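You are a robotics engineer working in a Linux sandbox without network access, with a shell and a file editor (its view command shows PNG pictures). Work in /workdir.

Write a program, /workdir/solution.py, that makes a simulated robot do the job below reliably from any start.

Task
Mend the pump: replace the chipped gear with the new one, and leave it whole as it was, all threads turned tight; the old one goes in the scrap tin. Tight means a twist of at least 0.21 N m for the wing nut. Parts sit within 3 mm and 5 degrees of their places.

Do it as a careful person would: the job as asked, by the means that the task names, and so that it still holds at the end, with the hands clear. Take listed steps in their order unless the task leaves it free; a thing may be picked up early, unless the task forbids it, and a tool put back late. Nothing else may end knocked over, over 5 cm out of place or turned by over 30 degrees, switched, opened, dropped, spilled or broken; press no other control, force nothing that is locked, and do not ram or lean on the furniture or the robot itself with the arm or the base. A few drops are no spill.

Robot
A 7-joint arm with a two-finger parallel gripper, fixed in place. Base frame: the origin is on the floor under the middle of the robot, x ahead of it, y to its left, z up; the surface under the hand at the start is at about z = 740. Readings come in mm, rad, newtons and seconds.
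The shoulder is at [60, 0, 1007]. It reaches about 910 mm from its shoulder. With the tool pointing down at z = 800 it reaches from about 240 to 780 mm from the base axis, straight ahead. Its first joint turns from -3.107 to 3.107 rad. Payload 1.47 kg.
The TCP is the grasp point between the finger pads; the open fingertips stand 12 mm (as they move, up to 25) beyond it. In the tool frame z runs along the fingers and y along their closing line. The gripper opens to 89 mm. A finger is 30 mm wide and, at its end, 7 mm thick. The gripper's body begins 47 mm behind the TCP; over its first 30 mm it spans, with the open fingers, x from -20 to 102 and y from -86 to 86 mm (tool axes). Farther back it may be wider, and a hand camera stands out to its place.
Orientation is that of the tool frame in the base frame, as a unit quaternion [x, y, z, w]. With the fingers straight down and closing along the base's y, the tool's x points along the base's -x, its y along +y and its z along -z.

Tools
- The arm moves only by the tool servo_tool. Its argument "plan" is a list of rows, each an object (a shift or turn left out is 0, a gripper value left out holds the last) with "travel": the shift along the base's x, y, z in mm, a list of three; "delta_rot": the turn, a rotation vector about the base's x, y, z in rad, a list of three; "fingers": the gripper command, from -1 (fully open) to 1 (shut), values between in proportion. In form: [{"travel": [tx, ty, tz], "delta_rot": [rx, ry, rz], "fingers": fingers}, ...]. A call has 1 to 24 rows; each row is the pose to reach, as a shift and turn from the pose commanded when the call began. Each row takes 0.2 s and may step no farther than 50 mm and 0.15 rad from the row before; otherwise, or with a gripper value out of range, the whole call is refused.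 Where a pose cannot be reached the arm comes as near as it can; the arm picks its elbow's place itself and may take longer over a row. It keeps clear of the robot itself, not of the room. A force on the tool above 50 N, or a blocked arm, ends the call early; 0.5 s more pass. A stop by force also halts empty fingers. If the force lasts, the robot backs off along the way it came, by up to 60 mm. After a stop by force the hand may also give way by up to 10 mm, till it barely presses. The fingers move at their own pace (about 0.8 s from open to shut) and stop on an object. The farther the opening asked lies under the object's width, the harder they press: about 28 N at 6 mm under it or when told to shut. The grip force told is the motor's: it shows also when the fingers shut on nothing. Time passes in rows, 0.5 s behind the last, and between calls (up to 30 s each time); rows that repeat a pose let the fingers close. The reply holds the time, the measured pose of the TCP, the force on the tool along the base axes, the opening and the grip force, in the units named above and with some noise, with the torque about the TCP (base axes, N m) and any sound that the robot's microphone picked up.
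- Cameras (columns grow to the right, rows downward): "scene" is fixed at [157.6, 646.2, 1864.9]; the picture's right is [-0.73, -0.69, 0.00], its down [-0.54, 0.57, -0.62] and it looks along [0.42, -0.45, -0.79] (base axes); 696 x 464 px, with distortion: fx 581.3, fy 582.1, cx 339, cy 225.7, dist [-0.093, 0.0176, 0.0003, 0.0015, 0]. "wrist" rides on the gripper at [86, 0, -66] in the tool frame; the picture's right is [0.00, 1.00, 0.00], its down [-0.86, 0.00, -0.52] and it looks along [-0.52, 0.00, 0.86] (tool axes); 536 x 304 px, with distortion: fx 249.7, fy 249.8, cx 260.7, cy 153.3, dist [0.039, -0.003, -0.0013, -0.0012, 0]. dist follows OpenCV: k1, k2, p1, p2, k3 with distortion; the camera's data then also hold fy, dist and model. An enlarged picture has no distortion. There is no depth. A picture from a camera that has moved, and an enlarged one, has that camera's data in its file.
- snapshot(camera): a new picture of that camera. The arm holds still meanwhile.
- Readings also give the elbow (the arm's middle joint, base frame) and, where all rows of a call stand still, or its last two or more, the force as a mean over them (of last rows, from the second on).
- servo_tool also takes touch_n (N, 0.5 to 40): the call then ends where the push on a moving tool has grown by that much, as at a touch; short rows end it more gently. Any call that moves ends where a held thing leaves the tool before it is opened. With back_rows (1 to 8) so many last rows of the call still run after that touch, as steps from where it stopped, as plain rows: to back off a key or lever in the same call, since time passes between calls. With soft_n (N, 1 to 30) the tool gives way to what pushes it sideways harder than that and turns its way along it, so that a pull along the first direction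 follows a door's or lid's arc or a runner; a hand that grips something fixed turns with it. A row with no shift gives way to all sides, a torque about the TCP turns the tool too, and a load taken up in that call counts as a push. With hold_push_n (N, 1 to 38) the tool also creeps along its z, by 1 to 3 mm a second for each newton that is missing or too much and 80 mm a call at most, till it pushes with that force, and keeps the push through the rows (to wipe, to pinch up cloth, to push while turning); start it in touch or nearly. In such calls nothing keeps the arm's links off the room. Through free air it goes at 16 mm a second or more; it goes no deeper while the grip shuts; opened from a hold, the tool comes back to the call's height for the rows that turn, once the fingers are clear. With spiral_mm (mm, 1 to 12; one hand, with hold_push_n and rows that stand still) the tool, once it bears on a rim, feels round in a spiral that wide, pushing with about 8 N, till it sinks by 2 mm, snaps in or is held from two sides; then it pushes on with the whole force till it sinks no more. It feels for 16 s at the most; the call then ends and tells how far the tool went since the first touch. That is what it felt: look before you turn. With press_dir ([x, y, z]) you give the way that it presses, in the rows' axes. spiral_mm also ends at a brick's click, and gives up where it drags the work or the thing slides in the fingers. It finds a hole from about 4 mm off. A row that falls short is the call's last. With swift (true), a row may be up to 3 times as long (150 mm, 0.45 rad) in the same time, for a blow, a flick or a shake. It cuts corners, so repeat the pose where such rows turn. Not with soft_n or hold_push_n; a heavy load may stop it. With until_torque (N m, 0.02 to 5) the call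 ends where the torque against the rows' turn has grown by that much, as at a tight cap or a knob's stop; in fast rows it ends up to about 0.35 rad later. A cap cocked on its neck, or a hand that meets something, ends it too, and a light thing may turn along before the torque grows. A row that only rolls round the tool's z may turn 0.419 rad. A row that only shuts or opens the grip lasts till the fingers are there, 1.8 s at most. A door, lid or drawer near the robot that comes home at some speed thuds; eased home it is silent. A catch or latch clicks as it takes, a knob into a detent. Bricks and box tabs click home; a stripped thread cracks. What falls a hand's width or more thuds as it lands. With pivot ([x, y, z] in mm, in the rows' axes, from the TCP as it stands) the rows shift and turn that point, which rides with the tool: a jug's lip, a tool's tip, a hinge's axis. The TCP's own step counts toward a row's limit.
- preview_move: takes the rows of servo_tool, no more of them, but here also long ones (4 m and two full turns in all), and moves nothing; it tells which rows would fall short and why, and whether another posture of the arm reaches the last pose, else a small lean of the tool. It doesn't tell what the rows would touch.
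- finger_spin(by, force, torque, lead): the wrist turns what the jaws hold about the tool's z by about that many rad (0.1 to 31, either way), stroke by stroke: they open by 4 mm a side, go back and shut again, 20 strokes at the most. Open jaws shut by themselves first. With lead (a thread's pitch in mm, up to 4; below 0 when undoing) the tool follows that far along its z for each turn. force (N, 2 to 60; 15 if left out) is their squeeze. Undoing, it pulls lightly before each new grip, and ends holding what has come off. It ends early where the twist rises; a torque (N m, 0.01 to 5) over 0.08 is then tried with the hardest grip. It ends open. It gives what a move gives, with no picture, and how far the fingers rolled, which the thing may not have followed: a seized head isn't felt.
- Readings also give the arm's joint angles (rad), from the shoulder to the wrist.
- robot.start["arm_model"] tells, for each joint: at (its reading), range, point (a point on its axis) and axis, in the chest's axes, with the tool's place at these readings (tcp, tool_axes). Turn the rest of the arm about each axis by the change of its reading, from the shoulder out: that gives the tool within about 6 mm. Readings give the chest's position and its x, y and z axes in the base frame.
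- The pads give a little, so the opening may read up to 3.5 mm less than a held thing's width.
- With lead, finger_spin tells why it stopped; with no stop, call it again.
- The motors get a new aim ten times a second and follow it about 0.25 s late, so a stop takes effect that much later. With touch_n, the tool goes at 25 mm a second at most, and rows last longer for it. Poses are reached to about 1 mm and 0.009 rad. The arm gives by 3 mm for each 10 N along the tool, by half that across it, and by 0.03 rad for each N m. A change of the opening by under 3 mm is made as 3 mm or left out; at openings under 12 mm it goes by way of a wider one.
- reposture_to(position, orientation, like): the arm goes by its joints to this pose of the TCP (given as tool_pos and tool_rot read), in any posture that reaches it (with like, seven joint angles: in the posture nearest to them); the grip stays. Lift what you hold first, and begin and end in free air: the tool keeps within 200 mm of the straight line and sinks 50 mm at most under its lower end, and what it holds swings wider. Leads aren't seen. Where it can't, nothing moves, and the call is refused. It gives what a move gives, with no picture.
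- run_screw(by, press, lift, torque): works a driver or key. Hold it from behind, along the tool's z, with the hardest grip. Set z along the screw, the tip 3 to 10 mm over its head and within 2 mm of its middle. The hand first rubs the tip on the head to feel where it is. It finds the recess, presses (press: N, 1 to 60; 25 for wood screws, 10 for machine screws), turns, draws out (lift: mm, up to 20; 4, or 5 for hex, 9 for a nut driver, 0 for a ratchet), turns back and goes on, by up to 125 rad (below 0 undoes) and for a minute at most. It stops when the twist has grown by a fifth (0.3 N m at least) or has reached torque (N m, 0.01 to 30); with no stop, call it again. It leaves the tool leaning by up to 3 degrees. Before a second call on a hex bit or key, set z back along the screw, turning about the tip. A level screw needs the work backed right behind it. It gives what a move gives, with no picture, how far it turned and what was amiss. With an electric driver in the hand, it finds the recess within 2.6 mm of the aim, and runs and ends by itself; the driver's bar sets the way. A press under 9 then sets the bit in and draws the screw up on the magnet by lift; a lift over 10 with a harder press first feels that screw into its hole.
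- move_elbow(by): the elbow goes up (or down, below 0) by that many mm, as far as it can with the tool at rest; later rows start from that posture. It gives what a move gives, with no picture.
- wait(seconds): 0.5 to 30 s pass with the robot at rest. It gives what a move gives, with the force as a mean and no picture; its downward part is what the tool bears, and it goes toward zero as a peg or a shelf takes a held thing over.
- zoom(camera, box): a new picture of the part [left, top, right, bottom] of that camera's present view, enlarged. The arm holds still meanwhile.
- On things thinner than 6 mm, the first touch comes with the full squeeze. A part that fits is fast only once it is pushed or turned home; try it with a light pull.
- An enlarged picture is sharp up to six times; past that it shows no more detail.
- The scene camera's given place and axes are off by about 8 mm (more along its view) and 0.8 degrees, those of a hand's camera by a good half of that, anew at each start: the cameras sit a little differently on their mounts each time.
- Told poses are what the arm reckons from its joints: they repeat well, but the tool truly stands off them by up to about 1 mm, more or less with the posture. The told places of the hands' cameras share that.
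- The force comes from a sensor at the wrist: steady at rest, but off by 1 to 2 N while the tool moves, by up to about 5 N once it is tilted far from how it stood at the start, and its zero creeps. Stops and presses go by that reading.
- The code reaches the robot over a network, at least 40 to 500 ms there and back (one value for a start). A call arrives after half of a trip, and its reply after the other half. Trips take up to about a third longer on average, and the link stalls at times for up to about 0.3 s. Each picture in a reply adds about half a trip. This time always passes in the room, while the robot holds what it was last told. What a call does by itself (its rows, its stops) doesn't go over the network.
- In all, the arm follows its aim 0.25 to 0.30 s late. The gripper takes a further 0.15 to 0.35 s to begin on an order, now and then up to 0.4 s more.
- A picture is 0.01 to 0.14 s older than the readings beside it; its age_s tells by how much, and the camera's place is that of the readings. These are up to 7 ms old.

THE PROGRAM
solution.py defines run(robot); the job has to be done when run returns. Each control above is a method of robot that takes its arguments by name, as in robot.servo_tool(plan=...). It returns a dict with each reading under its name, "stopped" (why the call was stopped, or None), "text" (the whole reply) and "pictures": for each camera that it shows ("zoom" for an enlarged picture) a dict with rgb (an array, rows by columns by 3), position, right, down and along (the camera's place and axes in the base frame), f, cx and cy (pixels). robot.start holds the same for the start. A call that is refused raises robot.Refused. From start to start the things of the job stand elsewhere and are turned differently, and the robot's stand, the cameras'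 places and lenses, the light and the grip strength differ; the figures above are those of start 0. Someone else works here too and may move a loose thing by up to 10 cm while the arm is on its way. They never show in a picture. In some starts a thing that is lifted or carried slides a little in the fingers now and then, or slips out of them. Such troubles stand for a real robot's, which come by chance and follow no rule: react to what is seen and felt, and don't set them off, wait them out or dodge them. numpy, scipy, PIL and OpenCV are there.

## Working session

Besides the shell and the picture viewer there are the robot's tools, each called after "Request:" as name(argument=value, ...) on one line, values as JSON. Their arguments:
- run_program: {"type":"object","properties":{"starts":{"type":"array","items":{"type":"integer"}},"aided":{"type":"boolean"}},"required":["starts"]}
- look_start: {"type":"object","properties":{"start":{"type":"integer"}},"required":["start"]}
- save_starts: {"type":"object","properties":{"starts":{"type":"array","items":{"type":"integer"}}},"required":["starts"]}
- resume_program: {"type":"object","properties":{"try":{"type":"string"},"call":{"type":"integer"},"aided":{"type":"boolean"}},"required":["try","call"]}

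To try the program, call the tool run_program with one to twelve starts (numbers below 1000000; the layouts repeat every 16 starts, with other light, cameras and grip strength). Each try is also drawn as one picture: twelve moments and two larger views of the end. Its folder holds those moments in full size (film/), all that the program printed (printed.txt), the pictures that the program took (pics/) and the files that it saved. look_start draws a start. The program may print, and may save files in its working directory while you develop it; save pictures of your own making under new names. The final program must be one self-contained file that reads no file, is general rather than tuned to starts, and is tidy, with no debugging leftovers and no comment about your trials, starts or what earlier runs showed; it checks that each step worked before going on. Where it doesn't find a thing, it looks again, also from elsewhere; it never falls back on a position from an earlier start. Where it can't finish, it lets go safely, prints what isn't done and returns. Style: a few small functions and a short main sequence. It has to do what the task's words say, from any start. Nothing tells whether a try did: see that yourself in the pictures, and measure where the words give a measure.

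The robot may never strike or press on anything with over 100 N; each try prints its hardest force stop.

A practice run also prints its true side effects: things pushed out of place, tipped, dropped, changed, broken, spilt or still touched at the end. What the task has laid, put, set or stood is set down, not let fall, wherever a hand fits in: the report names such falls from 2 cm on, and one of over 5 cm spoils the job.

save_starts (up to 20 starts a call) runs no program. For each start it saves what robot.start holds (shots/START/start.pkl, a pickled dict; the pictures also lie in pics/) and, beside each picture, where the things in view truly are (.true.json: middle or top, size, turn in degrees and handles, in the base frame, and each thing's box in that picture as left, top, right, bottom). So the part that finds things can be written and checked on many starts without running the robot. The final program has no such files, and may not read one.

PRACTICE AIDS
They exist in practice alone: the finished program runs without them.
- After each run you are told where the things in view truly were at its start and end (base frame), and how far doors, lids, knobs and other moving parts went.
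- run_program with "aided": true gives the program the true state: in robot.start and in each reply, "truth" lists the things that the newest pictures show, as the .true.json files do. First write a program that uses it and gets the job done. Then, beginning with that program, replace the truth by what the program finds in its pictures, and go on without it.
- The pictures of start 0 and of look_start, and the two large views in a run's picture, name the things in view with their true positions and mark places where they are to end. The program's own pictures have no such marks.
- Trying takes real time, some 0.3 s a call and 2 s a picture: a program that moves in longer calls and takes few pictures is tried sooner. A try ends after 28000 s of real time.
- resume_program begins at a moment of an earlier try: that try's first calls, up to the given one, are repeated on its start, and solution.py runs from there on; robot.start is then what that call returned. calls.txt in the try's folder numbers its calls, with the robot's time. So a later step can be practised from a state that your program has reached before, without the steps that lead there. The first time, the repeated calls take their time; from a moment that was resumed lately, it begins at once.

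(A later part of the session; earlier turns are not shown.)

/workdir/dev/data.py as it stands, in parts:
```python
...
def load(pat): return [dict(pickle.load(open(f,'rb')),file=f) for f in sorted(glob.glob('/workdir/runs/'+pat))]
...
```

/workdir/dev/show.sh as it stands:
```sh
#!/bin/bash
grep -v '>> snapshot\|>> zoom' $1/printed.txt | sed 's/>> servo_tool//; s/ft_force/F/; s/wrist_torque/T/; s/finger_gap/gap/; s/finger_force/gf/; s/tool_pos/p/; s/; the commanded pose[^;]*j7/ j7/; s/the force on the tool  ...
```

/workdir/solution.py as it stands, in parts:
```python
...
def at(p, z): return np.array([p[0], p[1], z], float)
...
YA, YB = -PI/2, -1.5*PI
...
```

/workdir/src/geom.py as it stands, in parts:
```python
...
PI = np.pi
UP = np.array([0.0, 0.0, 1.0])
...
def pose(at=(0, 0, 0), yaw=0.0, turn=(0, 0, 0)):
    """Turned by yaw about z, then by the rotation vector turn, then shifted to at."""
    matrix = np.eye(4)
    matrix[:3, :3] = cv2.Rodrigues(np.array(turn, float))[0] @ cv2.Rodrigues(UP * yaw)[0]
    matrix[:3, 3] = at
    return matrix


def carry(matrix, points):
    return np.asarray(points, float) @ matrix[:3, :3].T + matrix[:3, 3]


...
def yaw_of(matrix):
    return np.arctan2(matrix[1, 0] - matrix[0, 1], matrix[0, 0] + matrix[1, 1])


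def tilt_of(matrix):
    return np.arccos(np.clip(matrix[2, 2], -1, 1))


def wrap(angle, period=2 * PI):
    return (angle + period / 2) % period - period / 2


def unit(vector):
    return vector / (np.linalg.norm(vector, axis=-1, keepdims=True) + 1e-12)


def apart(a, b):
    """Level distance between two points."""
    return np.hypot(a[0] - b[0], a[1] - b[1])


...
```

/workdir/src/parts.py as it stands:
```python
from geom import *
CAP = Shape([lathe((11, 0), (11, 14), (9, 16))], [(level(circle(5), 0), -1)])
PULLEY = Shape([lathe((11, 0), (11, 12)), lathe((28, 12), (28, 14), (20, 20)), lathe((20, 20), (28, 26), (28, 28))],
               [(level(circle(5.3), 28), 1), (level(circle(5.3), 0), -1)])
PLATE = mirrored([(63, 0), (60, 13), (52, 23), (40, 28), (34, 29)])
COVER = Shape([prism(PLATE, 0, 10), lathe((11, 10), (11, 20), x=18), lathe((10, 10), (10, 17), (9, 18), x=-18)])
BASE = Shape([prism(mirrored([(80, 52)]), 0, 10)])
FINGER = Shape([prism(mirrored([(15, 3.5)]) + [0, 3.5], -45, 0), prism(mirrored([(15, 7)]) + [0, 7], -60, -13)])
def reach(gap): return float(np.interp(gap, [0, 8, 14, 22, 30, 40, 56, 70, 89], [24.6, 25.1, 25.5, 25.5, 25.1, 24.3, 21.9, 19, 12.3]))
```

```bash
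cd /workdir; grep -h -o 'the commanded pose[^;]*' runs/011_start0/printed.txt | sed 's/[0-9.-]\+/N/g' | sort | uniq -c | sort -rn | head; grep -h 'stopped' runs/011_start0/printed.txt | head -8 | cut -c1-600; dev/show.sh runs/011_start0 200 | sed -n '48,90p'; python - <<'E'
import pickle
d=pickle.load(open('shots/0/start.pkl','rb')); print(d.keys()); print(d['text']); print(d['arm_model'])
E
```

```text
     12 the commanded pose now lies on the row's line, as far along as the tool got yaw N
>> servo_tool {'touch_n': 2} | clock: 22.7; tool_pos: [501.0, 305.2, 779.7]; ft_force: [-0.2, 0.2, 0.6]; wrist_torque: [-0.06, 0.0, 0.0]; finger_gap: 21.6; finger_force: 27.7; stopped in row 7: the force on the tool changed by as much as was asked; the commanded pose now lies on the row's line, as far along as the tool got yaw -90
>> servo_tool {'touch_n': 2} | clock: 45.6; tool_pos: [519.0, 369.9, 785.9]; ft_force: [-0.3, 0.5, -1.6]; wrist_torque: [-0.09, -0.02, 0.0]; finger_gap: 56.0; finger_force: 27.8; stopped in row 6: the force on the tool changed by as much as was asked; the commanded pose now lies on the row's line, as far along as the tool got yaw -90
>> servo_tool {'touch_n': 2} | clock: 202.5; tool_pos: [420.3, 330.2, 778.2]; ft_force: [-0.2, -0.3, -0.1]; wrist_torque: [0.04, -0.05, 0.0]; finger_gap: 3.2; finger_force: 25.8; stopped in row 6: the force on the tool changed by as much as was asked; the commanded pose now lies on the row's line, as far along as the tool got yaw -90
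>> servo_tool {'touch_n': 2} | clock: 358.7; tool_pos: [419.7, 380.4, 778.7]; ft_force: [0.2, 0.2, 0.5]; wrist_torque: [-0.06, 0.02, -0.01]; finger_gap: 3.2; finger_force: 25.3; stopped in row 6: the force on the tool changed by as much as was asked; the commanded pose now lies on the row's line, as far along as the tool got yaw -90
>> servo_tool {'touch_n': 2} | clock: 381.6; tool_pos: [415.6, 219.3, 763.3]; ft_force: [-0.2, 0.0, -1.9]; wrist_torque: [-0.02, -0.04, 0.0]; finger_gap: 58.0; finger_force: 28.2; stopped in row 6: the force on the tool changed by as much as was asked; the commanded pose now lies on the row's line, as far along as the tool got yaw -90
>> servo_tool {'touch_n': 2} | clock: 404.0; tool_pos: [689.9, -69.9, 811.4]; ft_force: [0.3, -0.4, -0.1]; wrist_torque: [0.06, -0.04, 0.0]; finger_gap: 9.9; finger_force: 27.8; stopped in row 6: the force on the tool changed by as much as was asked; the commanded pose now lies on the row's line, as far along as the tool got yaw -90
>> servo_tool {'touch_n': 3} | clock: 427.6; tool_pos: [584.8, 162.1, 838.9]; ft_force: [-0.2, -0.3, 0.1]; wrist_torque: [0.03, -0.01, 0.0]; finger_gap: 9.9; finger_force: 27.9; stopped in row 6: the force on the tool changed by as much as was asked; the commanded pose now lies on the row's line, as far along as the tool got yaw -105
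>> servo_tool {'touch_n': 4} | clock: 448.3; tool_pos: [584.3, 179.6, 843.3]; ft_force: [-0.3, 0.0, -2.1]; wrist_torque: [0.05, -0.1, 0.0]; finger_gap: 58.0; finger_force: 27.8; stopped in row 16: the force on the tool changed by as much as was asked; the commanded pose now lies on the row's line, as far along as the tool got yaw -90
 {} | 56.6; p: [584.7, 232.1, 842.0]; F: [-0.3, 0.2, 0.2]; T: [-0.02, -0.04, 0.0]; gap: 14.0; gf: 0.0 yaw -270
 {} | 58.3; p: [584.8, 232.2, 842.3]; F: [-0.2, 0.3, 0.2]; mean force: [-0.34, 0.34, 0.1]; T: [-0.05, -0.07, 0.0]; gap: 3.2; gf: 25.0 yaw -270
 {} | 60.9; p: [584.7, 233.4, 842.7]; F: [0.3, 3.0, 1.5]; T: [-0.06, -0.01, -0.03]; gap: 3.2; gf: 25.4 yaw -90
 {} | 62.1; p: [584.7, 233.3, 842.7]; F: [2.9, 4.2, -3.9]; mean force: [2.91, 4.28, -3.55]; T: [0.0, -0.08, -0.03]; gap: 3.2; gf: 25.6 yaw -90
 {} | 63.5; p: [585.3, 231.8, 842.7]; F: [-1.1, -0.1, 0.0]; mean force: [-0.43, 0.17, -0.19]; T: [0.01, -0.14, 0.01]; gap: 14.0; gf: 0.1 yaw -90
 {} | 64.4; p: [585.4, 231.9, 851.3]; F: [-0.4, 0.1, 0.1]; T: [-0.01, -0.07, 0.0]; gap: 14.0; gf: 0.0 yaw -90
 {} | 66.7; p: [585.2, 231.6, 851.2]; F: [-0.2, -0.3, -0.5]; T: [0.02, -0.02, -0.01]; gap: 14.0; gf: 0.1 yaw -270
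 {} | 67.8; p: [585.0, 232.2, 842.9]; F: [-0.2, 0.0, -0.2]; T: [0.01, -0.03, 0.0]; gap: 14.0; gf: 0.0 yaw -270
 {} | 69.5; p: [584.5, 232.2, 842.7]; F: [-1.9, -0.1, -0.2]; mean force: [-1.23, -0.17, -0.05]; T: [0.0, -0.03, -0.02]; gap: 3.2; gf: 25.8 yaw -270
 {} | 71.8; p: [584.8, 233.4, 843.1]; F: [-0.4, 2.8, 1.2]; T: [-0.08, -0.03, -0.02]; gap: 3.2; gf: 25.4 yaw -90
 {} | 73.0; p: [584.8, 233.3, 843.1]; F: [2.5, 4.3, -3.9]; mean force: [2.51, 4.19, -3.56]; T: [0.0, -0.09, -0.02]; gap: 3.2; gf: 25.1 yaw -90
 {} | 74.9; p: [584.9, 232.2, 843.0]; F: [-0.5, -0.1, 0.0]; mean force: [-0.5, 0.11, -0.05]; T: [0.02, -0.06, -0.01]; gap: 14.0; gf: 0.1 yaw -90
 {} | 75.8; p: [584.8, 232.1, 851.9]; F: [-0.6, -0.1, -0.1]; T: [0.02, -0.07, -0.01]; gap: 14.0; gf: 0.0 yaw -90
 {} | 78.1; p: [585.0, 231.6, 851.9]; F: [-0.6, 0.2, -0.3]; T: [-0.03, -0.09, 0.0]; gap: 14.0; gf: 0.1 yaw -270
 {} | 79.2; p: [585.3, 232.0, 842.7]; F: [-0.4, -0.1, -0.2]; T: [0.01, -0.06, 0.0]; gap: 14.0; gf: 0.0 yaw -270
 {} | 80.7; p: [584.8, 232.0, 842.6]; F: [-1.9, -0.1, -0.1]; mean force: [-1.47, -0.05, -0.07]; T: [0.0, 0.03, 0.0]; gap: 3.2; gf: 25.5 yaw -270
 {} | 83.0; p: [584.7, 233.2, 843.5]; F: [0.3, 2.8, 0.1]; T: [-0.03, -0.05, -0.01]; gap: 3.2; gf: 25.4 yaw -90
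 {} | 84.3; p: [584.7, 233.2, 843.5]; F: [2.4, 3.8, -3.3]; mean force: [2.24, 3.56, -3.37]; T: [-0.04, -0.1, -0.03]; gap: 3.2; gf: 25.1 yaw -90
 {} | 85.6; p: [585.1, 232.2, 843.8]; F: [-0.5, -0.1, 0.0]; mean force: [-0.53, 0.08, -0.03]; T: [0.01, -0.08, 0.0]; gap: 14.0; gf: 0.1 yaw -90
 {} | 86.5; p: [584.8, 232.3, 852.3]; F: [-0.9, 0.0, -0.2]; T: [0.0, -0.12, -0.01]; gap: 14.0; gf: 0.1 yaw -90
 {} | 88.7; p: [585.8, 230.8, 852.4]; F: [-0.2, -0.6, 0.2]; T: [0.07, -0.04, 0.0]; gap: 14.0; gf: 0.1 yaw -270
 {} | 89.9; p: [585.2, 232.2, 843.5]; F: [-0.9, -0.1, 0.0]; T: [0.01, -0.12, 0.0]; gap: 14.0; gf: 0.0 yaw -270
 {} | 91.4; p: [584.7, 232.1, 843.3]; F: [-2.6, -0.2, -0.1]; mean force: [-1.7, -0.3, -0.06]; T: [-0.01, -0.11, -0.01]; gap: 3.2; gf: 25.6 yaw -270
 {} | 93.6; p: [584.4, 233.4, 844.0]; F: [0.5, 2.2, -0.1]; T: [0.08, -0.08, -0.03]; gap: 3.2; gf: 25.1 yaw -90
 {} | 95.0; p: [584.5, 233.3, 844.0]; F: [-1.1, 2.7, -4.1]; mean force: [-0.1, 2.25, -3.38]; T: [0.05, -0.1, 0.02]; gap: 3.2; gf: 25.0 yaw -90
 {} | 96.8; p: [585.4, 232.4, 843.8]; F: [-0.6, -0.3, -0.1]; mean force: [-0.43, -0.29, -0.12]; T: [0.05, -0.08, 0.0]; gap: 14.0; gf: 0.0 yaw -90
 {} | 97.7; p: [584.8, 232.2, 852.8]; F: [-0.3, -0.1, -0.2]; T: [0.01, -0.05, 0.0]; gap: 14.0; gf: 0.1 yaw -90
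 {} | 100.0; p: [585.7, 231.2, 852.6]; F: [-0.6, -0.3, 0.3]; T: [0.04, -0.09, -0.01]; gap: 14.0; gf: 0.1 yaw -270
 {} | 101.1; p: [584.8, 231.8, 843.9]; F: [-0.6, -0.4, 0.0]; T: [0.06, -0.1, -0.01]; gap: 14.0; gf: 0.1 yaw -270
 {} | 102.8; p: [584.7, 231.8, 844.0]; F: [-1.2, -0.2, 0.1]; mean force: [-0.85, -0.13, -0.15]; T: [-0.02, -0.09, -0.01]; gap: 3.2; gf: 26.1 yaw -270
 {} | 105.1; p: [584.7, 233.3, 844.6]; F: [-0.3, 2.7, 1.0]; T: [0.01, -0.07, -0.03]; gap: 3.2; gf: 25.9 yaw -90
 {} | 106.4; p: [584.6, 233.2, 844.6]; F: [2.5, 4.2, -3.5]; mean force: [2.52, 3.94, -3.73]; T: [0.01, -0.1, -0.02]; gap: 3.2; gf: 25.1 yaw -90
 {} | 108.2; p: [585.2, 232.1, 844.4]; F: [-0.3, -0.2, 0.0]; mean force: [0.18, 1.11, -0.26]; T: [0.04, -0.05, -0.01]; gap: 14.0; gf: 0.0 yaw -90
 {} | 109.1; p: [584.6, 231.9, 852.9]; F: [-0.2, 0.3, 0.3]; T: [-0.04, -0.03, -0.01]; gap: 14.0; gf: 0.0 yaw -90
 {} | 111.4; p: [585.0, 232.2, 853.1]; F: [-0.7, -0.2, -0.4]; T: [0.02, -0.1, 0.0]; gap: 14.0; gf: 0.1 yaw -270
 {} | 112.5; p: [585.2, 231.7, 844.3]; F: [-0.5, -0.3, -0.1]; T: [0.05, -0.07, 0.0]; gap: 14.0; gf: 0.0 yaw -270
 {} | 114.0; p: [584.7, 231.8, 844.4]; F: [-2.1, -0.4, 0.5]; mean force: [-1.4, -0.27, 0.27]; T: [0.05, -0.04, 0.0]; gap: 3.2; gf: 25.6 yaw -270
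 {} | 116.3; p: [584.8, 233.3, 845.1]; F: [0.0, 2.4, 0.5]; T: [-0.17, -0.02, -0.01]; gap: 3.2; gf: 26.0 yaw -90
 {} | 117.6; p: [584.8, 233.2, 845.1]; F: [2.3, 4.1, -3.7]; mean force: [2.36, 4.08, -3.67]; T: [-0.07, -0.08, -0.01]; gap: 3.2; gf: 25.9 yaw -90
 {} | 118.9; p: [584.6, 232.0, 845.2]; F: [-0.5, 0.1, -0.1]; mean force: [-0.45, -0.05, -0.15]; T: [-0.02, -0.07, -0.01]; gap: 14.0; gf: 0.0 yaw -90
 {} | 119.8; p: [584.7, 232.2, 853.7]; F: [-0.5, -0.5, -0.2]; T: [0.08, -0.06, -0.01]; gap: 14.0; gf: 0.0 yaw -90
 {} | 122.3; p: [585.4, 231.8, 854.0]; F: [-0.7, -0.3, 0.0]; T: [0.04, -0.1, -0.01]; gap: 14.0; gf: 0.1 yaw -270
 {} | 123.4; p: [584.7, 231.8, 844.9]; F: [-0.4, 0.2, 0.3]; T: [-0.03, -0.06, -0.01]; gap: 14.0; gf: 0.0 yaw -270
dict_keys(['stopped', 'text', 'clock', 'tool_pos', 'tool_rot', 'ft_force', 'wrist_torque', 'finger_gap', 'finger_force', 'joint angles', 'elbow', 'chest position', 'chest axes', 'pictures', 'arm_model'])
clock: 0.0
tool_pos: [444.0, 13.2, 1015.7]
tool_rot: [0.0, 1.0, 0.0, 0.001]
ft_force: [0.0, 0.0, 0.0]
wrist_torque: [0.0, 0.0, 0.0]
finger_gap: 88.8
finger_force: 0.1
joint angles: [1.421, -0.815, -1.025, 2.171, -0.674, 1.494, -2.506]
elbow: [74.9, -198.9, 1228.1]
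chest position: [0.1, 0.0, 1007.0]
chest axes: [[1.0, 0.0004, 0.0], [-0.0004, 1.0, 0.0], [0.0, 0.0, 1.0]]
{'at': [1.42087, -0.81455, -1.02381, 2.17154, -0.67387, 1.49348, -2.50559], 'range': [[-3.05433, 3.05433], [-2.02458, 2.05949], [-3.05433, 3.05433], [-0.05236, 3.15905], [-3.05433, 3.05433], [-1.65806, 3.10669], [-3.05433, 3.05433]], 'point': [[60.0, 0.0, 0.0], [60.0, 0.0, 0.0], [28.2, -210.7, 201.1], [75.3, -198.9, 220.9], [382.4, -32.1, 255.4], [382.4, -32.1, 255.4], [443.7, 13.0, 158.5]], 'axis': [[0.0, 0.0, 1.0], [-0.9888, 0.1493, 0.0], [-0.1086, -0.7193, 0.6862], [-0.4267, 0.6572, 0.6213], [0.802, 0.5924, -0.0758], [-0.5942, 0.8043, -0.0012], [0.0019, -0.0001, -1.0]], 'slides': [False, False, False, False, False, False, False], 'tcp': [444.0, 13.0, 8.7], 'tool_axes': [[-1.0, -0.0003, -0.0019], [-0.0003, 1.0, -0.0001], [0.0019, -0.0001, -1.0]]}
```

```bash
cd /workdir; sed -n 1,75p dev/aided_lib.py | sed -n '8,75p' | grep -n -A22 'def note\|def shot'; ls runs/012_start48; ls runs/011_start0 | head
```

```text
11:    def note(s, r):
12-        for t in r.get('truth', []):
13-            if 'yaw' in t and 'centre' in t:
14-                k = (t['name'], tuple(t['centre']), t['yaw'], t['tilt'])
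15-                if k not in s.seen: s.seen[k] = 1; print('      T', *k)
16:    def shot(s, tag, X=None, half=None):
17-        import pickle
18-        if X is None: r = s.call('snapshot', camera='wrist'); pic = r['pictures']['wrist']
19-        else:
20-            R = Rot.from_quat(s.last['tool_rot']); d = R.inv().apply(np.array(X) - s.last['tool_pos']) - [86, 0, -66]
21-            z = d @ [-.517, 0, .856]; u = 260.7 + 249.7 * d[1] / z; v = 153.3 + 249.7 * (d @ [-.856, 0, -.517]) / z; w = half * 249.7 / z
22-            r = s.call('zoom', camera='wrist', box=[int(max(0, u - w)), int(max(0, v - w)), int(min(536, u + w)), int(min(304, v + w))]); pic = r['pictures']['zoom']
23-        s.note(r); s.n = getattr(s, 'n', 0) + 1
24-        pickle.dump(dict(pic=pic, truth=r.get('truth'), last={k: v for k, v in s.last.items() if k != 'pictures'}, tag=tag), open('d%02d_%s.pkl' % (s.n, tag), 'wb'))
25-        return {t['name']: t for t in r.get('truth', [])}
26-    def myaw(s):
27-        x = Rot.from_quat(s.last['tool_rot']).apply([-1, 0, 0]); y = np.arctan2(x[1], x[0])
28-        return y + 2*PI*np.round((s.yaw - y) / 2 / PI)
29-    def sync(s):
30-        s.p = np.array(s.last['tool_pos'], float); s.yaw = s.myaw()
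31-    def posture(s, p, yaw):
32-        az = np.arctan2(p[1], p[0] - 60)
33-        s.yaw = yaw
34-        s.call('reposture_to', position=list(map(float, p)), orientation=list((Rot.from_euler('z', yaw) * DOWN).as_quat()), like=[az, 0.1, 0, 1.3, 0, 1.2, az - yaw - PI])
35-        s.p = np.array(p, float)
36-    def go(s, p=None, yaw=None, gap=None, step=40, rstep=None, hold=0, **k):
37-        p = s.p if p is None else np.array(p, float); yaw = s.yaw if yaw is None else yaw
38-        d = p - s.p; dy = yaw - s.yaw
calls.txt
d01_over.pkl
d02_cal.pkl
d03_cal.pkl
d04_cal.pkl
d05_cal.pkl
d06_grip.pkl
d07_held.pkl
d08_parked.pkl
d09_grip.pkl
d10_held.pkl
d11_parked.pkl
d12_bare.pkl
d13_gearwide.pkl
d14_gear.pkl
d15_gear.pkl
d16_grip.pkl
d17_held.pkl
d18_end.pkl
film
film.png
pics
printed.txt
solution.py
calls.txt
film
film.png
pics
printed.txt
solution.py
```

```bash
cd /workdir; dev/show.sh runs/011_start0 170 | sed -n '249,286p'; awk '$2>380 && $2<412' runs/011_start0/calls.txt
```

```text
== pick pump cover
 {} | 363.0; p: [420.1, 378.6, 895.0]; F: [0.1, -1.1, -0.3]; T: [0.12, 0.01, 0.0]; gap: 16.8; gf: 0.1 yaw -90
 {} | 365.2; p: [585.5, 179.1, 894.9]; F: [0.4, -0.5, -0.2]; T: [0.05, 0.05, 0.0]; gap: 74.1; gf: 0.0 yaw -90
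 {} | 366.8; p: [585.2, 179.5, 832.1]; F: [0.0, -0.3, -0.2]; T: [0.02, -0.01, -0.02]; gap: 74.1; gf: 0.1 yaw -90
 {} | 368.1; p: [585.3, 179.8, 817.3]; F: [-0.2, -0.2, 0.3]; T: [0.02, -0.04, 0.0]; gap: 74.1; gf: 0.1 yaw -90
 {} | 370.4; p: [585.2, 179.8, 817.4]; F: [-0.4, 0.1, 0.2]; mean force: [-0.37, -0.2, 0.4]; T: [-0.02, -0.11, 0.02]; gap: 58.0; gf: 28.1 yaw -90
      T drive gear [585.0, 197.0, 809.0] -90.0 0
 {} | 375.0; p: [584.9, 179.1, 885.3]; F: [-0.3, 0.0, -1.6]; T: [-0.02, -0.05, 0.0]; gap: 58.0; gf: 28.2 yaw -90
      T pump cover [585.0, 179.0, 872.0] -90.0 0
      T chipped gear [585.0, 162.0, 788.0] -72.0 0
 {} | 377.3; p: [415.2, 219.2, 883.9]; F: [-0.1, -0.4, -2.3]; T: [0.03, -0.02, 0.0]; gap: 58.0; gf: 28.0 yaw -90
      T pump cover [415.0, 219.0, 872.0] -90.0 0
 {} | 379.2; p: [414.5, 218.9, 770.9]; F: [0.1, -0.4, -2.1]; T: [0.05, 0.0, -0.01]; gap: 58.0; gf: 27.8 yaw -90
      T pump cover [415.0, 219.0, 758.0] -90.0 0
 {'touch_n': 2} | 381.6; p: [415.6, 219.3, 763.3]; F: [-0.2, 0.0, -1.9]; T: [-0.02, -0.04, 0.0]; gap: 58.0; gf: 28.2; stopped in row 6: touch; the commanded pose now lies
 {} | 383.5; p: [415.5, 219.3, 763.2]; F: [0.1, 0.2, 0.3]; mean force: [-0.23, 0.03, -0.05]; T: [-0.04, -0.01, 0.0]; gap: 71.5; gf: 0.1 yaw -90
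 {} | 384.6; p: [414.4, 219.4, 803.0]; F: [-0.2, -0.3, -0.1]; T: [0.03, -0.05, 0.0]; gap: 71.5; gf: 0.0 yaw -90
      T pump cover [416.0, 219.0, 750.0] -90.0 0
== pick chipped gear
 {} | 386.4; p: [414.1, 220.3, 894.5]; F: [0.0, -0.3, -0.4]; T: [0.03, -0.02, -0.01]; gap: 71.5; gf: 0.1 yaw -90
 {} | 388.3; p: [585.0, 162.1, 894.9]; F: [0.1, -0.3, 0.1]; T: [0.04, -0.02, 0.0]; gap: 26.5; gf: 0.0 yaw -90
 {} | 389.9; p: [584.6, 162.3, 836.3]; F: [-0.1, -0.3, 0.7]; T: [0.05, -0.06, 0.0]; gap: 26.5; gf: 0.1 yaw -90
 {} | 391.2; p: [584.2, 162.1, 821.3]; F: [-0.3, -0.3, 0.0]; T: [0.03, -0.06, 0.0]; gap: 26.5; gf: 0.0 yaw -90
 {} | 393.1; p: [584.3, 162.0, 821.5]; F: [0.4, -0.4, 0.2]; mean force: [0.13, -0.27, 0.07]; T: [0.05, -0.03, 0.0]; gap: 9.9; gf: 27.9 yaw -90
      T chipped gear [584.0, 162.0, 788.0] -72.0 0
 {} | 396.9; p: [584.5, 161.7, 869.9]; F: [0.0, 0.0, -1.4]; T: [-0.01, -0.01, 0.0]; gap: 9.9; gf: 27.6 yaw -90
      T chipped gear [584.0, 161.0, 836.0] -72.0 0
 {} | 400.0; p: [689.3, -69.2, 870.4]; F: [-0.2, 0.2, -1.0]; T: [-0.03, -0.06, -0.01]; gap: 9.9; gf: 28.0 yaw -90
      T chipped gear [689.0, -71.0, 836.0] -72.0 1
 {} | 401.6; p: [689.4, -70.0, 819.7]; F: [0.1, -0.1, -0.9]; T: [0.0, -0.02, 0.01]; gap: 9.9; gf: 27.6 yaw -90
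      T chipped gear [689.0, -70.0, 785.0] -72.0 0
      T chipped gear [690.0, -70.0, 785.0] -72.0 1
 {'touch_n': 2} | 404.0; p: [689.9, -69.9, 811.4]; F: [0.3, -0.4, -0.1]; T: [0.06, -0.04, 0.0]; gap: 9.9; gf: 27.8; stopped in row 6: touch; the commanded pose now lies o
 {} | 405.9; p: [689.9, -69.9, 811.4]; F: [-0.1, -0.4, 0.0]; mean force: [0.05, -0.43, 0.07]; T: [0.05, -0.02, 0.0]; gap: 23.9; gf: 0.0 yaw -90
 {} | 407.5; p: [688.5, -69.0, 850.0]; F: [-0.3, 0.0, 0.1]; T: [-0.01, -0.06, -0.01]; gap: 23.9; gf: 0.1 yaw -90
      T chipped gear [690.0, -70.0, 778.0] -72.0 0
== pick new gear
 {} | 410.2; p: [689.1, -70.6, 870.1]; F: [0.4, -0.2, -0.2]; T: [0.02, 0.05, -0.01]; gap: 23.9; gf: 0.1 yaw -90
279 381.6 s servo_tool
280 383.5 s servo_tool
281 384.6 s servo_tool
282 384.8 s snapshot
283 385.0 s snapshot
284 386.4 s servo_tool
285 388.3 s servo_tool
286 388.5 s snapshot
287 388.7 s snapshot
288 389.9 s servo_tool
289 391.2 s servo_tool
290 393.1 s servo_tool
291 393.3 s snapshot
292 393.5 s snapshot
293 396.9 s servo_tool
294 397.1 s snapshot
295 397.4 s snapshot
296 397.6 s snapshot
297 397.9 s snapshot
298 400.0 s servo_tool
299 400.2 s snapshot
300 400.5 s snapshot
301 401.6 s servo_tool
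302 401.8 s snapshot
303 402.1 s snapshot
304 404.0 s servo_tool
305 405.9 s servo_tool
306 407.5 s servo_tool
307 407.7 s snapshot
308 408.0 s snapshot
309 408.2 s snapshot
310 408.5 s snapshot
311 410.2 s servo_tool
312 411.7 s servo_tool
313 411.9 s snapshot
```

```bash
cd /workdir; cat > src/hand.py <<'E'
from parts import *


# ---------------------------------------------------------------- moving

FLIP = np.diag([-1.0, 1.0, -1.0, 1.0])      # fingers down, camera towards the robot
SHOULDER = np.array([60.0, 0.0, 1007.0])


def state(at, yaw, lean=(0, 0)):
    """A pose of the hand: the TCP, the wrist's yaw (not wrapped) and the lean about x and y."""
    return np.r_[at[:3], yaw, lean[:2]].astype(float)


def tool_pose(of):
    return pose(of[:3], of[3], (*of[4:], 0)) @ FLIP


def state_of(tool, near_yaw):
    upright = tool @ FLIP
    lean = unit(np.cross(UP, upright[:3, 2])) * tilt_of(upright)
    return state(tool[:3, 3], near_yaw + wrap(yaw_of(upright) - near_yaw), lean)


def raised(of, by):
    return of + [0, 0, by, 0, 0, 0]


def rolled(of, by):
    return of + [0, 0, 0, by, 0, 0]


def bearing(point):
    return np.arctan2(point[1], point[0] - SHOULDER[0])


class Hand:
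    """Keeps the commanded pose and the newest readings, and cuts paths into rows."""

    def __init__(self, robot):
        self.robot, self.reading = robot, robot.start
        self.aim = state_of(self.tool, 0.0)

    @property
    def tool(self):
        return pose(self.reading["tool_pos"], turn=Rotation.from_quat(self.reading["tool_rot"]).as_rotvec())

    @property
    def now(self):
        return state_of(self.tool, self.aim[3])

    @property
    def gap(self):
        return self.reading["finger_gap"]

    def call(self, control, **arguments):
        reply = getattr(self.robot, control)(**arguments)
        if "tool_pos" in reply:
            self.reading = reply
        return reply

    def unfold(self, goal):
        """Go to the goal with the elbow up, from where the whole bench is in reach."""
        self.call("reposture_to", position=goal[:3].tolist(),
                  orientation=Rotation.from_matrix(tool_pose(goal)[:3, :3]).as_quat().tolist(),
                  like=[bearing(goal), 0.1, 0, 1.3, 0, 1.2, bearing(goal) - goal[3] - PI])
        self.aim = goal

    def move(self, *path, step=40.0, roll=0.4, settle=0, **options):
        """Follow a path of hand states and finger openings (mm). Returns why it ended early, or None."""
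        rows, last = [], self.aim
        for item in path:
            if np.isscalar(item):
                rows.append((last, item))
                continue
            change = item - last
            only_rolls = np.abs(np.delete(change, 3)).max() < 1e-6
            turn = (abs(change[3]) + np.hypot(*change[4:])) / (roll if only_rolls else min(roll, 0.14))
            count = int(np.ceil(max(np.linalg.norm(change[:3]) / step, turn, 1e-9)))
            rows += [(last + change * (k + 1) / count, None) for k in range(count)]
            last = item
        rows += [(last, None)] * settle
        while rows:
            count = next((k for k, (row, _) in enumerate(rows[:24]) if abs(row[3] - self.aim[3]) > 3.2), 24)
            trouble = self.send(rows[:count], options)
            if trouble:
                return trouble
            rows = rows[count:]
        return None

    def send(self, rows, options):
        back, plan = tool_pose(self.aim)[:3, :3].T, []
        for row, gap in rows:
            plan.append({"travel": (row - self.aim)[:3].tolist(),
                         "delta_rot": Rotation.from_matrix(tool_pose(row)[:3, :3] @ back).as_rotvec().tolist()})
            if gap is not None:
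                plan[-1]["fingers"] = float(np.clip(1 - 2 * gap / 89, -1, 1))
        reply = self.call("servo_tool", plan=plan, **options)
        trouble = reply["stopped"] or ("out of reach" if "out of reach" in reply["text"] else None)
        line = np.array([self.aim] + [row for row, _ in rows])
        self.aim = line[-1]
        if trouble or "hold_push_n" in options:
            self.aim = state_of(self.tool, (line[:, 3].min() + line[:, 3].max()) / 2)
        if "on the row's line" in reply["text"]:
            line = np.concatenate([np.linspace(a, b, 50) for a, b in zip(line, line[1:])])
            self.aim = line[np.linalg.norm((line - self.aim) * [1, 1, 1, 100, 100, 100], axis=1).argmin()]
        return trouble
E
cat > dev/build.py <<'E'
#!/usr/bin/env python3
"""build.py out file... : concatenate sources, dropping imports of each other"""
import sys,re
out,*fs=sys.argv[1:]
txt=''
for f in fs:
    s=open(f).read()
    s=re.sub(r'^from (geom|parts|vision|hand|finding|skills|job|dbg) import \*\n+','',s,flags=re.M)
    txt+=('\n\n' if txt else '')+s.rstrip('\n')+'\n'
open(out,'w').write(txt)
E
cat > dev/dbg.py <<'E'
import pickle
LOG = open('log.txt', 'w', buffering=1)
def log(*a): print(*a, file=LOG)
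def brief(r):
    s = '; '.join(l for l in r['text'].split('\n') if not l.startswith(('chest', 'elbow', 'joint angles', 'tool_rot', 'joints allow')))
    for a, b in (('ft_force', 'F'), ('wrist_torque', 'T'), ('finger_gap', 'gap'), ('finger_force', 'gf'), ('tool_pos', 'p'), ('clock: ', ''), ('the force on the tool changed by as much as was asked', 'touch'), ("the commanded pose now lies on the row's line, as far along as the tool got", 'online')): s = s.replace(a, b)
    return s
_call = Hand.call
SEEN = {}; TRUTH = {}; COUNT = [0, 0]
def call(self, control, **k):
    r = _call(self, control, **k); COUNT[0] += 1
    if control not in ('zoom', 'snapshot'):
        log('#%d' % COUNT[0], control.replace('servo_tool', ''), {a: b for a, b in k.items() if a not in ('plan', 'position', 'orientation', 'like')} or '', brief(r), 'yaw %.1f' % np.degrees(self.now[3]))
    for t in r.get('truth', []):
        if 'yaw' in t and 'centre' in t:
            key = (t['name'], tuple(t['centre']), t['yaw'], t['tilt'])
            if key not in SEEN and control in ('zoom', 'snapshot'): SEEN[key] = 1; log('      T', *key)
    return r
Hand.call = call
E
cat > dev/aid.py <<'E'
def shot(a, tag, X=None, half=None):
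    if X is None: r = a.call('snapshot', camera='wrist'); pic = r['pictures']['wrist']
    else:
        d = carry(np.linalg.inv(a.tool), X[:3]) - [86, 0, -66]
        z = d @ [-.517, 0, .856]; u = 260.7 + 249.7 * d[1] / z; v = 153.3 + 249.7 * (d @ [-.856, 0, -.517]) / z; w = half * 249.7 / z
        r = a.call('zoom', camera='wrist', box=[int(max(0, u - w)), int(max(0, v - w)), int(min(536, u + w)), int(min(304, v + w))]); pic = r['pictures']['zoom']
    COUNT[1] += 1
    pickle.dump(dict(pic=pic, truth=r.get('truth'), last={k: v for k, v in a.reading.items() if k != 'pictures'}, tag=tag), open('d%02d_%s.pkl' % (COUNT[1], tag), 'wb'))
    return r.get('truth', [])
def find(a, name, near=None, tag='find', X=None, half=None):
    ts = [t for t in shot(a, tag, X, half) if t['name'] == name]
    if not ts: ts = [t for t in a.call('snapshot', camera='scene')['truth'] if t['name'] == name]
    if near is not None: ts.sort(key=lambda t: apart(t['centre'], near))
    return np.array(ts[0]['centre']), np.radians(ts[0]['yaw']), ts[0]['tilt']
def S(p, z, yaw): return state((p[0], p[1], z), yaw)
HIGH = 895; YA, YB = -PI / 2, -1.5 * PI
def over(a, p, yaw, gap=None, z=HIGH):
    a.move(raised(a.aim, max(0, z - a.aim[2])), *([gap] if gap is not None else []), S(p, z, yaw))
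def pick(a, name, p, yaw, tipz, width, extra=16):
    log('== pick', name)
    over(a, p, yaw, width + extra)
    a.move(S(p, tipz + reach(width) + 40, yaw)); q, qy, _ = find(a, name, p, 'pre', np.r_[p[:2], tipz + 8], max(30, width))
    g = S(q, tipz + reach(width), yaw)
    a.move(raised(g, 15), g, step=15, settle=1); a.move(0)
    shot(a, 'grip', g[:3] - [0, 0, 20], max(30, width))
    a.move(raised(g, 20), step=5); a.move(S(q, HIGH, yaw))
def held(a, name, half):
    q, qy, qt = find(a, name, a.aim, 'held', a.aim[:3] - [0, 0, 22], half)
    log('   in hand', q - a.now[:3], qy - a.now[3], qt)
    return q - a.now[:3], qy - a.now[3]
def insert(a, p, z0, z1, yaw, half=35, touch=4):
    a.move(S(p, HIGH, yaw), S(p, z0, yaw), settle=1); shot(a, 'above', a.aim[:3] - [0, 0, 35], half)
    a.move(S(p, z1 - 5, yaw), step=3, touch_n=touch)
    if a.aim[2] > z1 + 2:
        log('   short by', a.aim[2] - z1); shot(a, 'short', a.aim[:3] - [0, 0, 25], half)
        a.move(settle=2, hold_push_n=8, spiral_mm=3)
        a.move(raised(a.aim, z1 - 5 - a.aim[2]), step=3, touch_n=touch)
    shot(a, 'in', a.aim[:3] - [0, 0, 20], half)
E
cat > dev/p1.py <<'E'
def screw(a, s):
    a.move(S(s, HIGH, YA), S(s, 858, YA), settle=1); shot(a, 'above', a.aim[:3] - [0, 0, 35], 25)
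    a.move(S(s, 843, YA), step=1.5, touch_n=2); shot(a, 'in', a.aim[:3] - [0, 0, 28], 25)
    z = a.aim[2]
    for k in range(20):
        g = S(s, z, YA)
        a.move(raised(g, -0.7))
        if k < 10: r = a.move(rolled(a.aim, -PI), until_torque=0.15)
        else:
            for j in range(16):
                r = a.move(rolled(a.aim, -PI / 16), settle=1)
                r = abs(a.reading['wrist_torque'][2]) > 0.08
                if r: break
        if r:
            for i in range(25):
                a.move(rolled(a.aim, -0.03), settle=2)
                if abs(a.reading['wrist_torque'][2]) > 0.36: break
            break
        if k < 3: a.move(raised(a.aim, 3), settle=2); shot(a, 'pull', a.aim[:3] - [0, 0, 28], 25); a.move(raised(a.aim, -3))
        z = max(z - .5, 842)
        g = S(s, z, YA)
        a.move(14, rolled(raised(g, 9), -PI), raised(g, 9), g, g, 0)
    a.move(14, raised(a.aim, 30)); shot(a, 'tight', np.r_[s[:2], 812], 30)
def run(robot):
    a = Hand(robot); a.aim = S((690, -70), 850, YA)
    c = np.array([585., 180, 0]); shaft, idler, s1, s2 = [c + [0, u, 0] for u in (18, -18, 52, -52)]
    P = dict(cap=c + [-85, 125, 0], pulley=c + [-65, 190, 0], n1=c + [-165, 150, 0], n2=c + [-165, 200, 0], cover=c + [-170, 40, 0])
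    over(a, c, YA, 89); shot(a, 'open', c + [0, 0, 794], 60)
    over(a, idler, 0); a.move(S(idler, 880, 0)); shot(a, 'open', idler + [0, 0, 790], 35)
    g, gy, gt = find(a, 'new gear')
    pick(a, 'new gear', g, YA, g[2] + 8, 10); a.move(S(c - [80, 0, 0], HIGH, YA))
    d, dy = held(a, 'new gear', 30)
    yaw = YA + wrap(np.radians(-72) - dy - YA, PI / 5)
    insert(a, idler, 856, 821.5, yaw); a.move(24, raised(a.aim, 60)); shot(a, 'meshed', c + [0, 0, 794], 45)
    pick(a, 'pump cover', P['cover'], YA, 742, 58); d, dy = held(a, 'pump cover', 70)
    insert(a, c, 882, 817.5, YA, 70); a.move(76, raised(a.aim, 60)); shot(a, 'covered', c + [0, 0, 804], 65)
    for n, s in (('n1', s1), ('n2', s2)):
        pick(a, 'wing nut', P[n], YA, 752.8 + 12, 3); held(a, 'wing nut', 22); screw(a, s)
    pick(a, 'belt pulley', P['pulley'], YA, 764, 56); held(a, 'belt pulley', 40)
    insert(a, shaft, 892, 848, YA, 40); a.move(76, raised(a.aim, 60)); shot(a, 'pulleyon', shaft + [0, 0, 840], 45)
    pick(a, 'yellow shaft cap', P['cap'], YA, 754, 22); held(a, 'yellow shaft cap', 22)
    a.move(S(shaft, HIGH, YA), S(shaft, 884, YA), settle=1); shot(a, 'above', a.aim[:3] - [0, 0, 30], 25)
    for f in (3, 10, 10, 10):
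        a.move(raised(a.aim, -14), step=2, touch_n=f); a.move(settle=2); shot(a, 'in', a.aim[:3] - [0, 0, 22], 25)
    a.move(40, raised(a.aim, 40)); a.move(S(c - [150, 0, 0], 950, YA)); shot(a, 'end')
E
python dev/build.py solution.py src/geom.py src/parts.py src/hand.py dev/dbg.py dev/aid.py dev/p1.py; python -c "import ast;ast.parse(open('solution.py').read())"; grep -n 'wing nut' runs/011_start0/printed.txt | sed -n '1,14p' | cut -c1-100
```

```text
4:      T wing nut [585.0, 232.0, 813.0] -90.0 0
5:      T wing nut [585.0, 128.0, 813.0] -90.0 0
137:      T wing nut [585.0, 230.0, 841.0] 90.0 0
139:      T wing nut [420.0, 328.0, 840.0] 90.0 0
141:      T wing nut [420.0, 329.0, 756.0] 90.0 0
145:      T wing nut [420.0, 329.0, 749.0] 90.0 0
239:      T wing nut [585.0, 127.0, 841.0] 90.0 0
242:      T wing nut [420.0, 379.0, 865.0] 90.0 0
244:      T wing nut [420.0, 379.0, 756.0] 90.0 0
248:      T wing nut [420.0, 379.0, 749.0] 90.0 0
319:== pick wing nut
325:      T wing nut [420.0, 329.0, 749.0] 90.0 1
327:      T wing nut [420.0, 329.0, 867.0] 90.0 1
330:      T wing nut [585.0, 232.0, 842.0] 90.0 1
```

```bash
cd /workdir; sed -i 's/752.8 + 12/752.8/' dev/p1.py; python dev/build.py solution.py src/geom.py src/parts.py src/hand.py dev/dbg.py dev/aid.py dev/p1.py
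```

```text
(no output)
```

Request:
resume_program(try="011_start0", call=306, aided=true)

```text
start 0: the program ran to its end; ended at 752 s after 237 calls; force stops 0; side effects: none; picture: runs/013_start0/film.png
truly, at the start (base frame, mm): new gear middle [545.0, -81.0, 774.0], turned -129.0 degrees; pump cover middle [585.0, 180.0, 804.0], turned -90.0 degrees; belt pulley middle [585.0, 198.0, 828.0], turned -90.0 degrees; wing nut middle [585.0, 232.0, 813.0], turned -90.0 degrees; wing nut middle [585.0, 128.0, 813.0], turned -90.0 degrees; yellow shaft cap middle [585.0, 198.0, 851.0], turned -90.0 degrees; tin top [690.0, -70.0, 756.0], turned -90.0 degrees; pump body middle [585.0, 180.0, 784.0], turned -90.0 degrees; pump parts board middle [625.0, 180.0, 751.0], turned -90.0 degrees; scrap tin middle [690.0, -70.0, 767.0], turned -90.0 degrees
truly, at the end (base frame, mm): pump cover middle [585.0, 180.0, 804.0], turned -90.0 degrees; belt pulley middle [585.0, 198.0, 828.0], turned -90.0 degrees; wing nut middle [585.0, 232.0, 813.0], turned 49.0 degrees; wing nut middle [585.0, 128.0, 819.0], turned 150.0 degrees; yellow shaft cap middle [585.0, 198.0, 851.0], turned -90.0 degrees; chipped gear middle [690.0, -70.0, 778.0], turned -72.0 degrees; tin top [690.0, -70.0, 756.0], turned -90.0 degrees; pump body middle [585.0, 180.0, 784.0], turned -90.0 degrees; pump parts board middle [625.0, 180.0, 751.0], turned -90.0 degrees; scrap tin middle [690.0, -70.0, 767.0], turned -90.0 degrees
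```

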